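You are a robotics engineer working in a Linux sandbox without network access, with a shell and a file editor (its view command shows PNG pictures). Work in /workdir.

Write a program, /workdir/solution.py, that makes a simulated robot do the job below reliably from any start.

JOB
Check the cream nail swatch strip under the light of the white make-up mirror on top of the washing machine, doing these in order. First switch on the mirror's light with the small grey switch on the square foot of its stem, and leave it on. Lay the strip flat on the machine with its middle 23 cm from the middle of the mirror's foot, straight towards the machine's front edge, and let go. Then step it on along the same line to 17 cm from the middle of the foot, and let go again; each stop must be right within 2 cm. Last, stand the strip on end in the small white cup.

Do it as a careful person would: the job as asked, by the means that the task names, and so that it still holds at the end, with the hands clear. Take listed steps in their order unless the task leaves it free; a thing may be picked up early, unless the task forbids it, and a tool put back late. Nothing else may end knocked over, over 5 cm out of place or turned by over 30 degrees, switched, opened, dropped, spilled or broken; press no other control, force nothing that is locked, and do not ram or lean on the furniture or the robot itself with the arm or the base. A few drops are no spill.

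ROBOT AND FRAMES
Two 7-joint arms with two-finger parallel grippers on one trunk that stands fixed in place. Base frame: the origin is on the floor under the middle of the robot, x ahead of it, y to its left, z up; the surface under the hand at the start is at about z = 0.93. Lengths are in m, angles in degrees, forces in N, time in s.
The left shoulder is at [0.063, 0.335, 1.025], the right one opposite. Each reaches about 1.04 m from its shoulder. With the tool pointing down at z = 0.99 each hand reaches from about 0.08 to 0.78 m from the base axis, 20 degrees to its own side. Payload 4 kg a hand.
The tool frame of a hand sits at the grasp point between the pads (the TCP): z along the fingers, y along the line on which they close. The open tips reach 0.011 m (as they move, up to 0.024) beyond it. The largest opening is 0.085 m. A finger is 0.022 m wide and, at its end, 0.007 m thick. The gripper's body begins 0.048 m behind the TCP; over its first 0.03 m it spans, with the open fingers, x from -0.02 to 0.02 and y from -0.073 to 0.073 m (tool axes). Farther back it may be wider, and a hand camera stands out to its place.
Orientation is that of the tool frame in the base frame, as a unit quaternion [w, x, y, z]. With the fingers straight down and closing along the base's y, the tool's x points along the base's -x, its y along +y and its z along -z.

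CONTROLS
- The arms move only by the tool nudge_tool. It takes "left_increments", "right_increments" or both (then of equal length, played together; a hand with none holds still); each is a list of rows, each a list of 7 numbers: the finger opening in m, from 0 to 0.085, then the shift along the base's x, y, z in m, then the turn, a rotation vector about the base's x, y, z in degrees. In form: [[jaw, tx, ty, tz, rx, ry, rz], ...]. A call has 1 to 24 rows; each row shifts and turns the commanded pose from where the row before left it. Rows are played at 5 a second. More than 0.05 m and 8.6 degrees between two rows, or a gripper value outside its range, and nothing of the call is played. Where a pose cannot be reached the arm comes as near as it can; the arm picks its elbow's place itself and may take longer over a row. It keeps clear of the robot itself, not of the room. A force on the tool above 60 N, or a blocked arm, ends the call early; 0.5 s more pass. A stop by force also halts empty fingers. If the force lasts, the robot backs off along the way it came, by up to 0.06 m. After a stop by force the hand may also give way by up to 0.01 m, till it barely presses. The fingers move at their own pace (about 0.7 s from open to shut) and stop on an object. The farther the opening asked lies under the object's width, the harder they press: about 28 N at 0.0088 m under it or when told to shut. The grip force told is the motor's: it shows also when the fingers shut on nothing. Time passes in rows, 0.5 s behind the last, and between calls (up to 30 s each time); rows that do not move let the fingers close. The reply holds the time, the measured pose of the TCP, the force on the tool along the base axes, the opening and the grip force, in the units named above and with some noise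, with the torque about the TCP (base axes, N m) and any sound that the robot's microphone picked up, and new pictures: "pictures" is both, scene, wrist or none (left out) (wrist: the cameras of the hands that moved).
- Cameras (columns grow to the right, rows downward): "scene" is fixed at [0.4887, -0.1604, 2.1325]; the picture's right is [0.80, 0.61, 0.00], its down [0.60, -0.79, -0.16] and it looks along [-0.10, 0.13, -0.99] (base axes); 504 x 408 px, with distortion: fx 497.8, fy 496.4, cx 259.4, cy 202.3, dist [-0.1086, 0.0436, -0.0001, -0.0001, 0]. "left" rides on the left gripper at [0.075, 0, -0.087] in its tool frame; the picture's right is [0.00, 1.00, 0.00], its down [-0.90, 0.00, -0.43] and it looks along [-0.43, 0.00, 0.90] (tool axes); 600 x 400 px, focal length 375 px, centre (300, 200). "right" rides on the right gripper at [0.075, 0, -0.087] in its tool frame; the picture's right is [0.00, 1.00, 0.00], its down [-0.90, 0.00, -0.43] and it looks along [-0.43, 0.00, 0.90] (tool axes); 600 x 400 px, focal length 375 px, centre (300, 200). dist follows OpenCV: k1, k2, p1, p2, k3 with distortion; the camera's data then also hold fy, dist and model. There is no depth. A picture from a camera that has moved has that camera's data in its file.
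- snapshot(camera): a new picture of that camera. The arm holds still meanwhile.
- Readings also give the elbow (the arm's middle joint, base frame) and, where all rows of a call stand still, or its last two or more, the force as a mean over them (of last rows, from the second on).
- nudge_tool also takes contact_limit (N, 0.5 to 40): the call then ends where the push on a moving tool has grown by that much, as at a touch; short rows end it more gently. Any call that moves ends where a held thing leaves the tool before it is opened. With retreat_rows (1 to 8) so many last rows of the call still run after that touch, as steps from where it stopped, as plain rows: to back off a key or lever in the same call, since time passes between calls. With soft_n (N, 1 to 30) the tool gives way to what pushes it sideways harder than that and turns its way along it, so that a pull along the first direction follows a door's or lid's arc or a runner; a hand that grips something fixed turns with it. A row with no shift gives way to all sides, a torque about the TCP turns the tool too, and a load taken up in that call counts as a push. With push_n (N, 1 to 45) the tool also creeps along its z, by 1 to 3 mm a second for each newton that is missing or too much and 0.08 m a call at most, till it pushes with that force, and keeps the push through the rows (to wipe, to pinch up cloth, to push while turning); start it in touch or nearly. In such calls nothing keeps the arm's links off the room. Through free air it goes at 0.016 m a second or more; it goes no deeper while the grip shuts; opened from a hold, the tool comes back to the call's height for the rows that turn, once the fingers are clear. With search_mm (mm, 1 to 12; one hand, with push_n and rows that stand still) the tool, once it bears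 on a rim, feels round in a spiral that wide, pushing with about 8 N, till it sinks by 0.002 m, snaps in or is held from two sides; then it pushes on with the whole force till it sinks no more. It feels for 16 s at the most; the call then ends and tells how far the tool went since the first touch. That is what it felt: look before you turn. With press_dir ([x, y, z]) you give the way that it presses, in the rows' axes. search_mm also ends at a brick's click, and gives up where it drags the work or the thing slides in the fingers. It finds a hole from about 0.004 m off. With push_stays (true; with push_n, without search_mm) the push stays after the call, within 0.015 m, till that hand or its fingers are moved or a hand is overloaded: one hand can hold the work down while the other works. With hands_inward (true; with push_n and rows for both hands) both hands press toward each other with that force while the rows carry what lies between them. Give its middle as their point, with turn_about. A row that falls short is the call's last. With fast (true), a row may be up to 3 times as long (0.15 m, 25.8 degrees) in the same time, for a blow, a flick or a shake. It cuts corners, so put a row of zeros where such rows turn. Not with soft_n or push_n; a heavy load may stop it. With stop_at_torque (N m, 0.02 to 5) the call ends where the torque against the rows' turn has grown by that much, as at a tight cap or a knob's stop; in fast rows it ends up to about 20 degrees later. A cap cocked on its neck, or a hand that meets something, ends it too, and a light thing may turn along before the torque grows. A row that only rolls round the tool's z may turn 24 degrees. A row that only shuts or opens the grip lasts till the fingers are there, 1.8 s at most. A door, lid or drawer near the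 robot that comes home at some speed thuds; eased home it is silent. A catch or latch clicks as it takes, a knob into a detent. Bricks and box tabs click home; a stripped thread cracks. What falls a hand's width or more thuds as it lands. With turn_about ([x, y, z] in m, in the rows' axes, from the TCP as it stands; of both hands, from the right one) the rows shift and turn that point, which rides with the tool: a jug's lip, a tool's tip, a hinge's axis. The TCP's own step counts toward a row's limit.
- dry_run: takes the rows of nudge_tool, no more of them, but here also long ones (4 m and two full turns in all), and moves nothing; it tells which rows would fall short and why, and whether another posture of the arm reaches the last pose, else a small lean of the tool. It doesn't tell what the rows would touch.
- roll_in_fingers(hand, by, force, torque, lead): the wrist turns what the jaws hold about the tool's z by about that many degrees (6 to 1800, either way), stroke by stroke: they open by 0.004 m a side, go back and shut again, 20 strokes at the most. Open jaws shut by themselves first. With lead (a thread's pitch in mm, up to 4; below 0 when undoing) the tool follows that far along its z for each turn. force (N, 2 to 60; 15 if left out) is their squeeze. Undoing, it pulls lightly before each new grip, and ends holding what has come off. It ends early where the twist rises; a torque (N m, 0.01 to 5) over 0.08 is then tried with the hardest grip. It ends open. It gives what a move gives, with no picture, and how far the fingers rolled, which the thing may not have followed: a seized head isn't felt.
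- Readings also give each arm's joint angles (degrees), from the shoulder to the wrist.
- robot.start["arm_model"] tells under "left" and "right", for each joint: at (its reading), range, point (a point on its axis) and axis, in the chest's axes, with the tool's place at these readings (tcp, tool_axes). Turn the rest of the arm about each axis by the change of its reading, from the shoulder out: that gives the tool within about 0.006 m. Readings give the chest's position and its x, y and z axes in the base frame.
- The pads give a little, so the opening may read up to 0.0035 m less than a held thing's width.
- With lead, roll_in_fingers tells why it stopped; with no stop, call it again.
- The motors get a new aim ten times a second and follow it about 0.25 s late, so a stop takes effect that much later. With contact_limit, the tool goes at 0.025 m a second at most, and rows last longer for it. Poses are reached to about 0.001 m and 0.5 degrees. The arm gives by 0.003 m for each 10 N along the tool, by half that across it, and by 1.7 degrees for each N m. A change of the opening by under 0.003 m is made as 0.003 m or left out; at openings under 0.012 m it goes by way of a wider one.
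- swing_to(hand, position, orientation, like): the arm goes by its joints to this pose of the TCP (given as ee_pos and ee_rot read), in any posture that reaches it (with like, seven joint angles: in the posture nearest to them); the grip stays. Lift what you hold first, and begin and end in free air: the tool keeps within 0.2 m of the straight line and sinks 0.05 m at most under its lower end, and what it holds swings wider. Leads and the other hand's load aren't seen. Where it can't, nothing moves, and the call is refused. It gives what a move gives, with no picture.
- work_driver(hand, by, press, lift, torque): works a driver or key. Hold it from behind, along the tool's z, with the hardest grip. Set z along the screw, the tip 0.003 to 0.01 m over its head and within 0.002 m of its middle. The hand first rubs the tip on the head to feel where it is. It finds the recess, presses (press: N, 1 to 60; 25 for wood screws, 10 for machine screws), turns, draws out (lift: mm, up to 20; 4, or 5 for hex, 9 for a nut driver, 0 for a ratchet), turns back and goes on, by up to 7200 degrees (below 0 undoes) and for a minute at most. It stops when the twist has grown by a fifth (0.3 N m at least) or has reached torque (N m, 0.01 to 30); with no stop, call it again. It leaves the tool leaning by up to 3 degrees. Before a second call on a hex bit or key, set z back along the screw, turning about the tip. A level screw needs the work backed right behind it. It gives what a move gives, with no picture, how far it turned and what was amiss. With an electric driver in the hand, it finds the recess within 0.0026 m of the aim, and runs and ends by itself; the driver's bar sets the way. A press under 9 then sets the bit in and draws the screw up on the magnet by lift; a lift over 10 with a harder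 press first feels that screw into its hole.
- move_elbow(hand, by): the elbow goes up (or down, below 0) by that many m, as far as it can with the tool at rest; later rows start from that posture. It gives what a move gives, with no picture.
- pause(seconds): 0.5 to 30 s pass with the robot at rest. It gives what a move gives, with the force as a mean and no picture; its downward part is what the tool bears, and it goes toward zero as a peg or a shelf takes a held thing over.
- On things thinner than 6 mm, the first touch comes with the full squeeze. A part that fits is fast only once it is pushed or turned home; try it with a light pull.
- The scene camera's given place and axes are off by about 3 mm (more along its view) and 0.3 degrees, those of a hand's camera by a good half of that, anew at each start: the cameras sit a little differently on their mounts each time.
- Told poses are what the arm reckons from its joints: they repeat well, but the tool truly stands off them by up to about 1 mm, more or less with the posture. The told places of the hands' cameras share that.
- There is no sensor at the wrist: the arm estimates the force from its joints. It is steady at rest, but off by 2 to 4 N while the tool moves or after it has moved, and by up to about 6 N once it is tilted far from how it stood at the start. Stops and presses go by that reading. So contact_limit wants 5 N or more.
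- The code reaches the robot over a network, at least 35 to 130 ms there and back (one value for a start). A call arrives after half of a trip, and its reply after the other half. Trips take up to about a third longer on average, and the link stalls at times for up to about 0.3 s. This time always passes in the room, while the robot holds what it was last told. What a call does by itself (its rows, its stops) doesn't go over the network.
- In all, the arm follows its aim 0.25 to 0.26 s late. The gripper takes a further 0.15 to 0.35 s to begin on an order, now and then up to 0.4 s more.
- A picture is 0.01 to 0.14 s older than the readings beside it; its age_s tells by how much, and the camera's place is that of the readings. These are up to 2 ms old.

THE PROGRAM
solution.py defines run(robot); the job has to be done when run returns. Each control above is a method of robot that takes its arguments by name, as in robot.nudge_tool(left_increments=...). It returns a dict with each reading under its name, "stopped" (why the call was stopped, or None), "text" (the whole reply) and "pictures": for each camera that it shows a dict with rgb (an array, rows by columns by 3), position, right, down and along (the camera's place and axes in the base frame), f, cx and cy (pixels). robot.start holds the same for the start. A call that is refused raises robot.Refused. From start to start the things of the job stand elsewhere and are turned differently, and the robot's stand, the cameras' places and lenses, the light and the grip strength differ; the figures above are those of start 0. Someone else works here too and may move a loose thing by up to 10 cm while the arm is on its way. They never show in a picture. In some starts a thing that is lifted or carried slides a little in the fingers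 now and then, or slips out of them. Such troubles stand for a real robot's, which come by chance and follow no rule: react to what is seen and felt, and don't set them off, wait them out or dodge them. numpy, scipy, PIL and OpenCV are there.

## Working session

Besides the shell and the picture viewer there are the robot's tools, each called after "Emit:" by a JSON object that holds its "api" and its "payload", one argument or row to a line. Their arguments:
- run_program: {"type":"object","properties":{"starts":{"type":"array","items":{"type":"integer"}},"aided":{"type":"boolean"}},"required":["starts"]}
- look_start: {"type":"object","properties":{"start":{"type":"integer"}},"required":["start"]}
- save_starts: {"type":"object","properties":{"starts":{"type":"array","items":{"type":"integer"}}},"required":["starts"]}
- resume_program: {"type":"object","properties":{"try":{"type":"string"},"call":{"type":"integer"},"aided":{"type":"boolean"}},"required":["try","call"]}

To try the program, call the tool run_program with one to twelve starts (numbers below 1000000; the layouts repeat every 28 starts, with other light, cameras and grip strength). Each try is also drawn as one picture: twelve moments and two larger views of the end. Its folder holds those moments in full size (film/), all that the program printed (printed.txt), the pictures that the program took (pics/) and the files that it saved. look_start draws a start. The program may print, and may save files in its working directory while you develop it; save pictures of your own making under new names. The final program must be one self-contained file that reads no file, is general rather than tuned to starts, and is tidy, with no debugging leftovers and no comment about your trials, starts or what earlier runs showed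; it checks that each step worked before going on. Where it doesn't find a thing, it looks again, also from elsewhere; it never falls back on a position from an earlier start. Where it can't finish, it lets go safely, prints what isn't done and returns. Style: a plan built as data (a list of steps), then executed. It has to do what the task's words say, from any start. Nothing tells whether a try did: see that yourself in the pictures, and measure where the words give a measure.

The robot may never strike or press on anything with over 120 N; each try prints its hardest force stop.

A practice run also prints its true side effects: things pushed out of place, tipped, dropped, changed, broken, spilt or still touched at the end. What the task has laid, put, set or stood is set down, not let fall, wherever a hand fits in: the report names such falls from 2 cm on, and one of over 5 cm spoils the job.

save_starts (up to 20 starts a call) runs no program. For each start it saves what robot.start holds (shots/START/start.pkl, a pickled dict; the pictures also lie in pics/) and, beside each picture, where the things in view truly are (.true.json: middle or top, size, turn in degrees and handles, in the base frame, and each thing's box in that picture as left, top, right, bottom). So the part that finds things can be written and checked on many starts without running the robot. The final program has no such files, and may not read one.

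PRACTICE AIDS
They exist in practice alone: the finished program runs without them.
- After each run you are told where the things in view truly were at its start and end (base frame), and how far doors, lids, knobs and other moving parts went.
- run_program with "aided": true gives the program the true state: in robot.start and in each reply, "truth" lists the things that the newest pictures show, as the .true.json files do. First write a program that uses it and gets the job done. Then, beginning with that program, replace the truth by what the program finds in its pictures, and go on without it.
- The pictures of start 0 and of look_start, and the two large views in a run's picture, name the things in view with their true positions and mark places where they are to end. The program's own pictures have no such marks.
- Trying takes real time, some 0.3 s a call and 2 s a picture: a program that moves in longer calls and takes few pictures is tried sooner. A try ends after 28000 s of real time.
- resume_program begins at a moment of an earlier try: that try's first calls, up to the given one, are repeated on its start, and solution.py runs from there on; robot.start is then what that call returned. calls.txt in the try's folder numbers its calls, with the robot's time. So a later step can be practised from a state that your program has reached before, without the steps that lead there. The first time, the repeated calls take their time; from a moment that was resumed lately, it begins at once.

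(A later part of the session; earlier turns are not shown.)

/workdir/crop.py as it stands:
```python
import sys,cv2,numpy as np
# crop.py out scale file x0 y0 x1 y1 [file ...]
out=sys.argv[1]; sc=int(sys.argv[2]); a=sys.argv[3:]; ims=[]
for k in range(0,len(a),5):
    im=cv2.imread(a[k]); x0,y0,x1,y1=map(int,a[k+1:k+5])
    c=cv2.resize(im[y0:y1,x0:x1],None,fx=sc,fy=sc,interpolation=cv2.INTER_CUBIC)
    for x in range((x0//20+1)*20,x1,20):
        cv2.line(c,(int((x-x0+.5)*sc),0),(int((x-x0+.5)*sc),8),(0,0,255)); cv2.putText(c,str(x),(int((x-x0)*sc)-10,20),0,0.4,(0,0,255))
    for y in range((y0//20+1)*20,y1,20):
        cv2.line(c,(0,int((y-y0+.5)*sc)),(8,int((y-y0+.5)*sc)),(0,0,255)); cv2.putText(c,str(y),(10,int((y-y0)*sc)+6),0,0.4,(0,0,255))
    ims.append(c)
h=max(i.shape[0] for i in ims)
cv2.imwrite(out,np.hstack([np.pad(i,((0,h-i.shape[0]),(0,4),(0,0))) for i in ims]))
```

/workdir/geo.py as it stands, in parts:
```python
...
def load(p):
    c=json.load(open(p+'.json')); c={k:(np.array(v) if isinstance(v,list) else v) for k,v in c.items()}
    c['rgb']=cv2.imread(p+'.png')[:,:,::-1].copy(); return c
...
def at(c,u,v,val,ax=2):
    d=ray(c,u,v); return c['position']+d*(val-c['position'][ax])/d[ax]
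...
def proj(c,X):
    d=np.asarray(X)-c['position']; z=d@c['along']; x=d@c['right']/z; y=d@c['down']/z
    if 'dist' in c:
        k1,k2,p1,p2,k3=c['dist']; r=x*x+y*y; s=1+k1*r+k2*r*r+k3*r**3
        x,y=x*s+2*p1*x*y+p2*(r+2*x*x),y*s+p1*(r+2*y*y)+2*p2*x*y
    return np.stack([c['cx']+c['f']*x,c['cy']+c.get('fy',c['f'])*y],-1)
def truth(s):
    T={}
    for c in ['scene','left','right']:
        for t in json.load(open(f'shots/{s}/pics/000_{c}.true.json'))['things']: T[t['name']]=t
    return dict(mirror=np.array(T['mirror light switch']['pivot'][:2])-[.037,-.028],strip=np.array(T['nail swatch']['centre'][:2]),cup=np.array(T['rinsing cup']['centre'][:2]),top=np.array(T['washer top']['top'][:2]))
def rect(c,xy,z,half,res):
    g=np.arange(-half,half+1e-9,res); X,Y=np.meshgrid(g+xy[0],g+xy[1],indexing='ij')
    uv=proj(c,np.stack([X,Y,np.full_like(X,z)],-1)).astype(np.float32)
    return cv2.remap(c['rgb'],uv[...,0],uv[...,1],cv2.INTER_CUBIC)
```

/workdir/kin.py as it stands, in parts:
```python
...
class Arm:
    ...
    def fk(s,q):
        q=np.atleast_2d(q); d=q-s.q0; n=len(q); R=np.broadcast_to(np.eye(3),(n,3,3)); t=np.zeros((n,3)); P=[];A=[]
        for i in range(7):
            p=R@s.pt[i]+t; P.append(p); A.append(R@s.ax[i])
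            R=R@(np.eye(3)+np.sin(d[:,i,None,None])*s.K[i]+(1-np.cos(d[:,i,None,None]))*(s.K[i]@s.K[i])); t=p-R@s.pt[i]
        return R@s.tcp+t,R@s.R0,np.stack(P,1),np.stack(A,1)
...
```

View /workdir/m2.png

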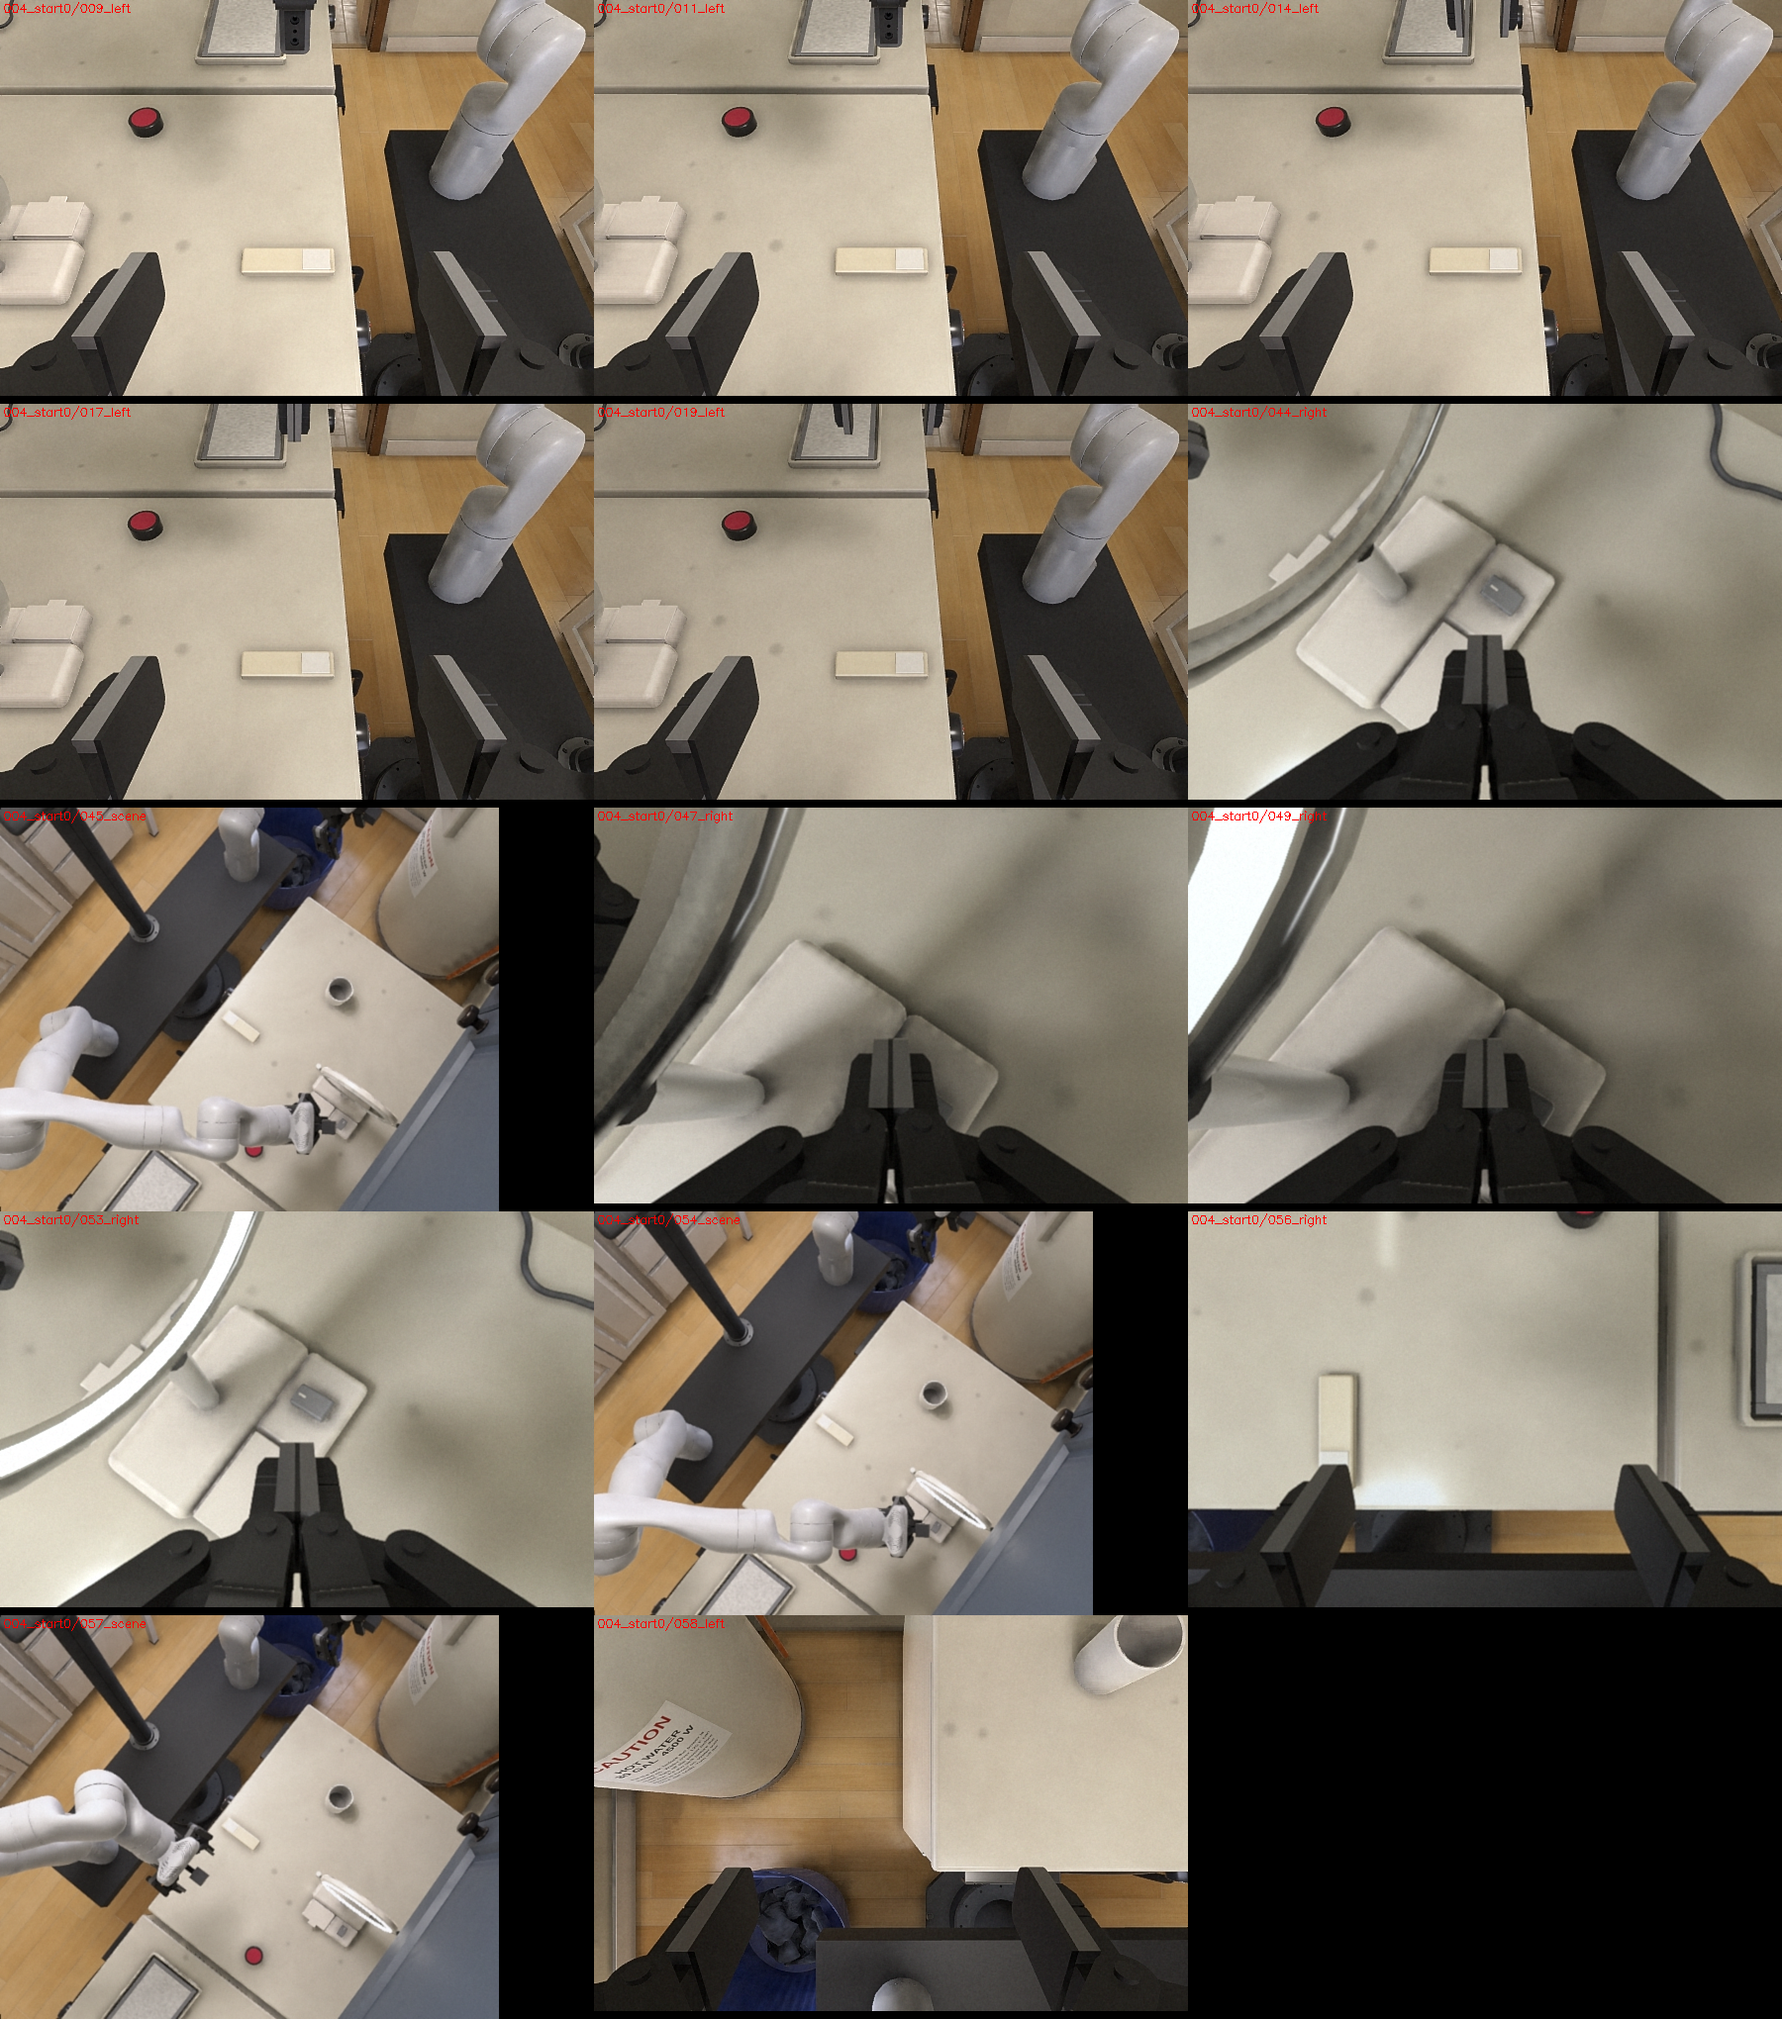

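```bash
cd /workdir; cat > t5.py <<'E'
from geo import *
np.set_printoptions(precision=4,suppress=True,linewidth=150)
c=load('runs/003_start0/pics/032_left'); C=np.array([.507,.134,.93])
for n,p in [('in L',(238.5,276)),('in R',(353.5,276)),('in near',(296,230)),('in far',(296,323.5)),('out L',(232.5,276)),('out R',(359,276)),('out near',(296,226)),('out far',(296,328))]:
    print(n,at(c,*p,1.005)-C)
print('bottom near',at(c,297,171,.93)-C,'floor far',at(c,297,247,.935)-C)
c=load('runs/004_start0/pics/009_left'); S=np.array([.368,-.072,.93])
import pickle
# colour stats
def feats(rgb):
    f=np.log(rgb.astype(float)+6); return np.stack([f.mean(-1),(f[...,0]+f[...,1])/2-f[...,2],f[...,0]-f[...,1]],-1)
out=[]
for s in range(40):
    T=truth(s); c=load(f'shots/{s}/pics/000_scene')
    F=feats(rect(c,T['strip'],.944,.07,.001))
    m=lambda a:np.median(a.reshape(-1,3),0)
    cream=m(F[70:105,65:76]); lab=m(F[32:45,66:75]); sur=m(np.concatenate([F[60:120,35:45],F[60:120,96:106]]))
    F=feats(rect(c,T['cup'],1.005,.07,.001)); g=np.hypot(*np.mgrid[-70:71,-70:71])
    print(s,'cream',cream-sur,'label',lab-sur,'sur',sur,'cup',m(F[g<18])-m(F[(g>40)&(g<50)]))
E
python3 t5.py; python3 crop.py c1.png 6 runs/004_start0/pics/009_left.png 235 235 350 295 runs/004_start0/pics/056_right.png 110 150 200 290
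```

```text
in L [-0.0043 -0.0288  0.075 ]
in R [-0.0043  0.0244  0.075 ]
in near [-0.0287 -0.0021  0.075 ]
in far [ 0.0246 -0.0023  0.075 ]
out L [-0.0043 -0.0316  0.075 ]
out R [-0.0043  0.0269  0.075 ]
out near [-0.0307 -0.002   0.075 ]
out far [ 0.0275 -0.0024  0.075 ]
bottom near [-0.0274 -0.0023  0.    ] floor far [ 0.0246 -0.0025  0.005 ]
0 cream [ 0.1189  0.0226 -0.0022] label [ 0.1931 -0.0705 -0.034 ] sur [5.2818 0.1019 0.0549] cup [-0.885  -0.0215 -0.0001]
1 cream [0.1088 0.0475 0.014 ] label [ 0.1674 -0.058  -0.0261] sur [5.2656 0.1307 0.073 ] cup [-0.9125 -0.0141 -0.0045]
2 cream [0.1572 0.0506 0.0192] label [ 0.1931 -0.0596 -0.0165] sur [5.0582 0.1407 0.0625] cup [-0.8892 -0.0352 -0.0054]
3 cream [0.1794 0.0441 0.0142] label [ 0.1489 -0.0469 -0.0174] sur [5.0721 0.1408 0.0698] cup [-0.9999 -0.028  -0.0051]
4 cream [0.1302 0.0485 0.0188] label [ 0.2259 -0.0533 -0.0098] sur [5.0499 0.1208 0.039 ] cup [-0.5352 -0.0426 -0.0113]
5 cream [0.1342 0.0427 0.0107] label [ 0.2164 -0.0642 -0.0192] sur [5.2955 0.1028 0.0351] cup [-1.0252 -0.0104  0.0011]
6 cream [0.0479 0.0553 0.0228] label [ 0.1677 -0.1299 -0.0745] sur [5.3891 0.1492 0.0745] cup [-0.7571 -0.0249 -0.0008]
7 cream [0.0682 0.057  0.0194] label [ 0.1035 -0.047  -0.0114] sur [5.0997 0.1298 0.0649] cup [-0.4043 -0.0485 -0.0057]
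8 cream [0.0813 0.0458 0.0165] label [ 0.2568 -0.0703 -0.0241] sur [5.0342 0.1377 0.069 ] cup [-0.6068 -0.0465 -0.0025]
9 cream [0.0911 0.058  0.0218] label [ 0.1784 -0.0498 -0.0158] sur [5.2389 0.0913 0.0377] cup [-0.6371 -0.0384  0.0036]
10 cream [0.1133 0.0411 0.0099] label [ 0.1597 -0.0403 -0.0132] sur [5.2226 0.1151 0.04  ] cup [-0.6454 -0.0433 -0.0039]
11 cream [0.0867 0.045  0.0172] label [ 0.173  -0.0593 -0.0187] sur [5.205  0.1194 0.059 ] cup [-0.9581 -0.0277 -0.0013]
12 cream [0.1457 0.053  0.0233] label [ 0.2428 -0.0601 -0.0162] sur [5.0851 0.0699 0.0114] cup [-0.7905 -0.0261 -0.0126]
13 cream [0.135  0.0545 0.0213] label [ 0.2366 -0.0617 -0.0216] sur [5.1809 0.0838 0.0393] cup [-0.4126 -0.0429 -0.0053]
14 cream [0.0303 0.0418 0.0158] label [ 0.0739 -0.0191 -0.0046] sur [5.0129 0.1713 0.087 ] cup [-0.5948 -0.0668 -0.0097]
15 cream [0.1074 0.0507 0.0206] label [ 0.1963 -0.0599 -0.0187] sur [5.171 0.102 0.051] cup [-0.6022 -0.0453 -0.0087]
16 cream [0.0626 0.0418 0.0226] label [ 0.2061 -0.069  -0.0128] sur [ 5.0954  0.059  -0.0226] cup [-0.343  -0.0511 -0.0263]
17 cream [0.0915 0.0331 0.0055] label [ 0.1493 -0.0705 -0.0258] sur [5.414  0.0744 0.0258] cup [-1.0225 -0.0316 -0.0048]
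18 cream [0.156  0.0564 0.0198] label [ 0.2055 -0.0516 -0.0101] sur [5.1294 0.1402 0.0705] cup [-0.3175 -0.0368  0.0003]
19 cream [0.0964 0.0425 0.01  ] label [ 0.1762 -0.0646 -0.0222] sur [5.2544 0.1092 0.0438] cup [-0.8295 -0.0228 -0.0021]
20 cream [0.1214 0.0533 0.0234] label [ 0.2026 -0.0547 -0.014 ] sur [4.9836 0.1397 0.0796] cup [-0.8566 -0.0228 -0.0012]
21 cream [0.0627 0.0481 0.0107] label [ 0.1273 -0.0565 -0.0153] sur [5.35   0.1179 0.0631] cup [-0.5151 -0.0224 -0.0026]
22 cream [0.1791 0.0513 0.0163] label [-0.7464 -0.0612 -0.0291] sur [5.1229 0.1438 0.0905] cup [-0.7083 -0.0507 -0.0078]
23 cream [0.0971 0.0509 0.0173] label [ 0.1841 -0.0668 -0.0162] sur [5.3264 0.1114 0.0281] cup [-0.691  -0.0263 -0.0052]
24 cream [ 0.1055  0.018  -0.0041] label [ 0.1716 -0.0986 -0.0641] sur [5.3627 0.1548 0.0797] cup [-0.3169 -0.0627 -0.0161]
25 cream [0.0862 0.0438 0.0177] label [ 0.2352 -0.0549 -0.0158] sur [5.1817 0.1193 0.0596] cup [-1.0325 -0.0282 -0.0063]
26 cream [0.1211 0.0507 0.0118] label [ 0.2079 -0.0659 -0.0241] sur [5.2737 0.118  0.0528] cup [-0.4571 -0.0565 -0.0126]
27 cream [0.1085 0.0563 0.025 ] label [ 0.2025 -0.0558 -0.0169] sur [5.2106 0.0823 0.0213] cup [-0.6879 -0.0371 -0.0062]
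28 cream [0.1095 0.0404 0.0045] label [ 0.1634 -0.0581 -0.0214] sur [5.3036 0.1498 0.0748] cup [-0.7689 -0.0054  0.0051]
29 cream [0.1017 0.0391 0.0057] label [ 0.1602 -0.0723 -0.0384] sur [5.3618 0.1473 0.0617] cup [-0.9638 -0.0171 -0.0004]
30 cream [0.1384 0.0469 0.0109] label [ 0.138  -0.048  -0.0151] sur [5.2444 0.1124 0.0645] cup [-0.8311 -0.0344 -0.0019]
31 cream [0.3328 0.0507 0.0177] label [ 0.3182 -0.0517 -0.0148] sur [4.9658 0.1961 0.1023] cup [-0.8667 -0.008  -0.0021]
32 cream [0.1226 0.0607 0.0217] label [ 0.2055 -0.0494 -0.0146] sur [5.12   0.1196 0.0627] cup [-0.4691 -0.0517 -0.0095]
33 cream [0.0839 0.0395 0.0104] label [ 0.1454 -0.0597 -0.0204] sur [5.2941 0.0858 0.0247] cup [-0.9895 -0.011  -0.0008]
34 cream [0.0327 0.0515 0.0199] label [ 0.2268 -0.0644 -0.0097] sur [5.1654 0.1603 0.0838] cup [-0.538  -0.0301 -0.004 ]
35 cream [0.05   0.0432 0.0136] label [ 0.2009 -0.0512 -0.0074] sur [4.9746 0.128  0.0345] cup [-0.5491 -0.0404 -0.0039]
36 cream [0.1167 0.0478 0.0198] label [ 0.2783 -0.0769 -0.0124] sur [4.903  0.1331 0.0506] cup [-0.552 -0.046 -0.004]
37 cream [0.093  0.055  0.0153] label [ 0.1627 -0.0494 -0.0155] sur [5.208  0.1613 0.0729] cup [-0.8076 -0.0068  0.0003]
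38 cream [0.0828 0.0464 0.0098] label [ 0.1401 -0.0626 -0.0236] sur [5.3362 0.1046 0.0442] cup [-0.3769 -0.0567 -0.0083]
39 cream [0.0621 0.0574 0.0236] label [ 0.2152 -0.0576 -0.016 ] sur [5.216  0.1398 0.0753] cup [-0.6658 -0.0451 -0.0055]
```

View /workdir/c1.png

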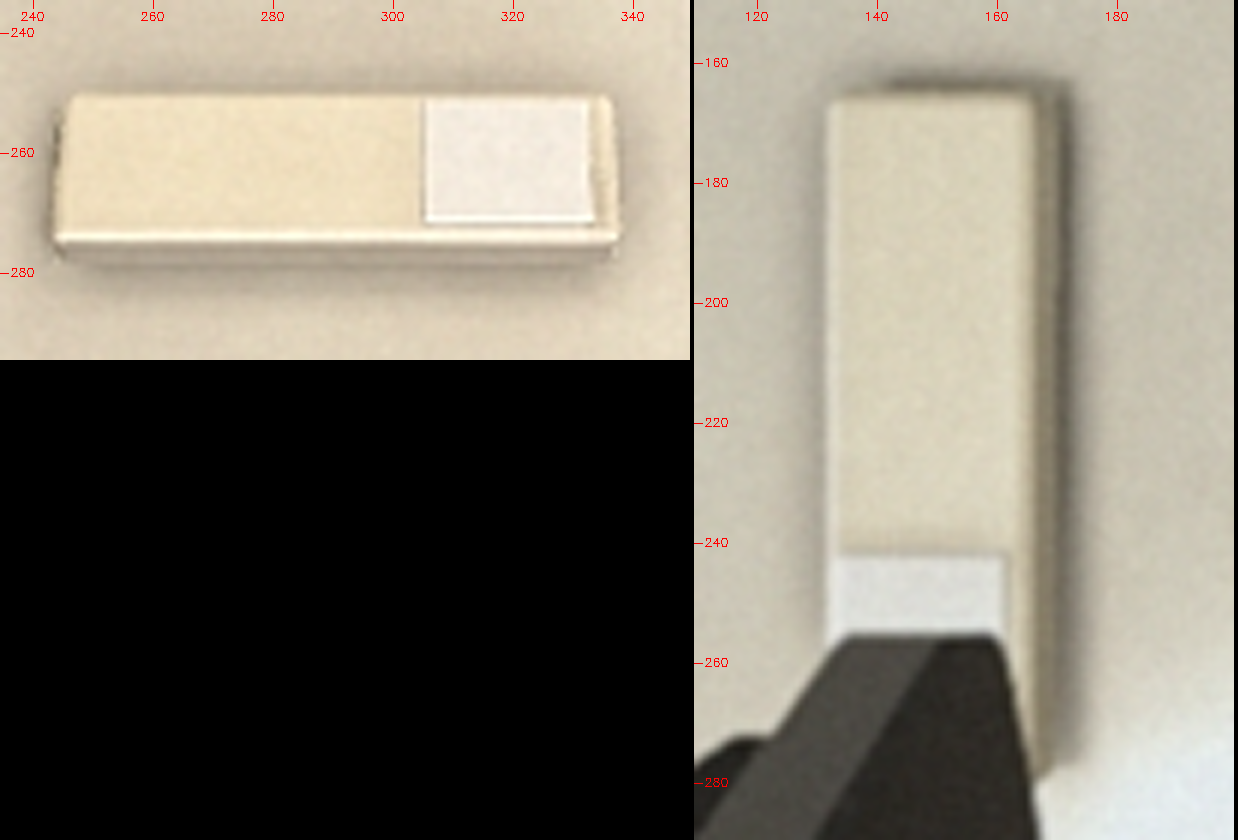

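```bash
cd /workdir; cat > t6.py <<'E'
from geo import *; from kin import *; import pickle
def tip(w): return np.sqrt(.0571**2-(w/2-.005)**2)-.032
def hand(w):
    t,h=tip(w),w/2
    f=[(x,h+.0035,t-d,.004) for x in(-.0075,0,.0075) for d in np.linspace(.0035,.035,6)]
    f+=[(0,h+.007,t-d,.007) for d in(.014,.022,.03,.038)]
    f+=[(x,h+.011,t-.047,.011) for x in(-.008,.008)]
    for k in np.linspace(0,1,4):
        f+=[(0,h+.024+k*(.037-h),t-.052+k*(-.028-t),.013)]
    for k in (.4,.8):
        f+=[(0,h+.008+k*(.012-h),t-.05+k*(-.03-t),.021)]
    f+=[(-.049,.011,z,.018) for z in(-.082,-.106)]+[(.055,.03,-.155,.024)]
    f+=[(x,-y,z,r) for x,y,z,r in f]
    f+=[(0,0,z,.042) for z in np.arange(-.1,-.31,-.025)]+[(.08,0,-.097,.022),(.056,0,-.115,.014),(.06,0,-.155,.024)]
    return np.array(f)
st=pickle.load(open('shots/0/start.pkl','rb')); A=Arm(st,'right'); out=[]
for f,q,w,box,sc in(('003_start0/pics/023_left',[-21.9,42.4,-96.1,71.1,44.7,107.3,120.5],.085,(110,160,300,400),4),('003_start0/pics/026_left',[-18.1,52.1,-111.1,71.4,56.2,117.3,175.4],0,(130,160,300,400),4),('004_start0/pics/054_scene',[143.9,-30.4,112.5,94.2,30.5,35.1,-2.3],0,(0,180,380,408),4),('004_start0/pics/053_right',[143.9,-30.4,112.5,94.2,30.5,35.1,-2.3],0,(0,180,600,400),1),('004_start0/pics/056_right',[79.6,-17.9,27.8,105.2,28.8,75.7,-55.5],.085,(0,180,600,400),1)):
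    c=load('runs/'+f); x,R,P,_=A.fk(np.radians(q)); H=hand(w); S=np.c_[H[:,:3]@R[0].T+x[0],H[:,3]]
    if 'scene' in f:
        for a,b,r in((1,3,.06),(3,5,.055)): S=np.vstack([S]+[[*(P[0,a]+k*(P[0,b]-P[0,a])),r] for k in np.linspace(0,1,8)])
    im=cv2.resize(c['rgb'][box[1]:box[3],box[0]:box[2],::-1],None,fx=sc,fy=sc,interpolation=cv2.INTER_CUBIC)
    for s in S:
        z=(s[:3]-c['position'])@c['along']
        if z<.04: continue
        u=(proj(c,s[:3])-box[:2]+.5)*sc; cv2.circle(im,tuple(map(int,u)),int(s[3]/z*c['f']*sc),(0,255,0),1)
    out.append(im)
def hs(l):
    h=max(i.shape[0] for i in l); return np.hstack([np.pad(i,((0,h-i.shape[0]),(0,0),(0,0))) for i in l])
a=hs(out[:2]+[np.vstack(out[3:])]); b=out[2]; w=max(a.shape[1],b.shape[1])
cv2.imwrite('c1.png',np.vstack([np.pad(i,((0,0),(0,w-i.shape[1]),(0,0))) for i in (a,b)]))
E
python3 t6.py
```

```text
(no output)
```

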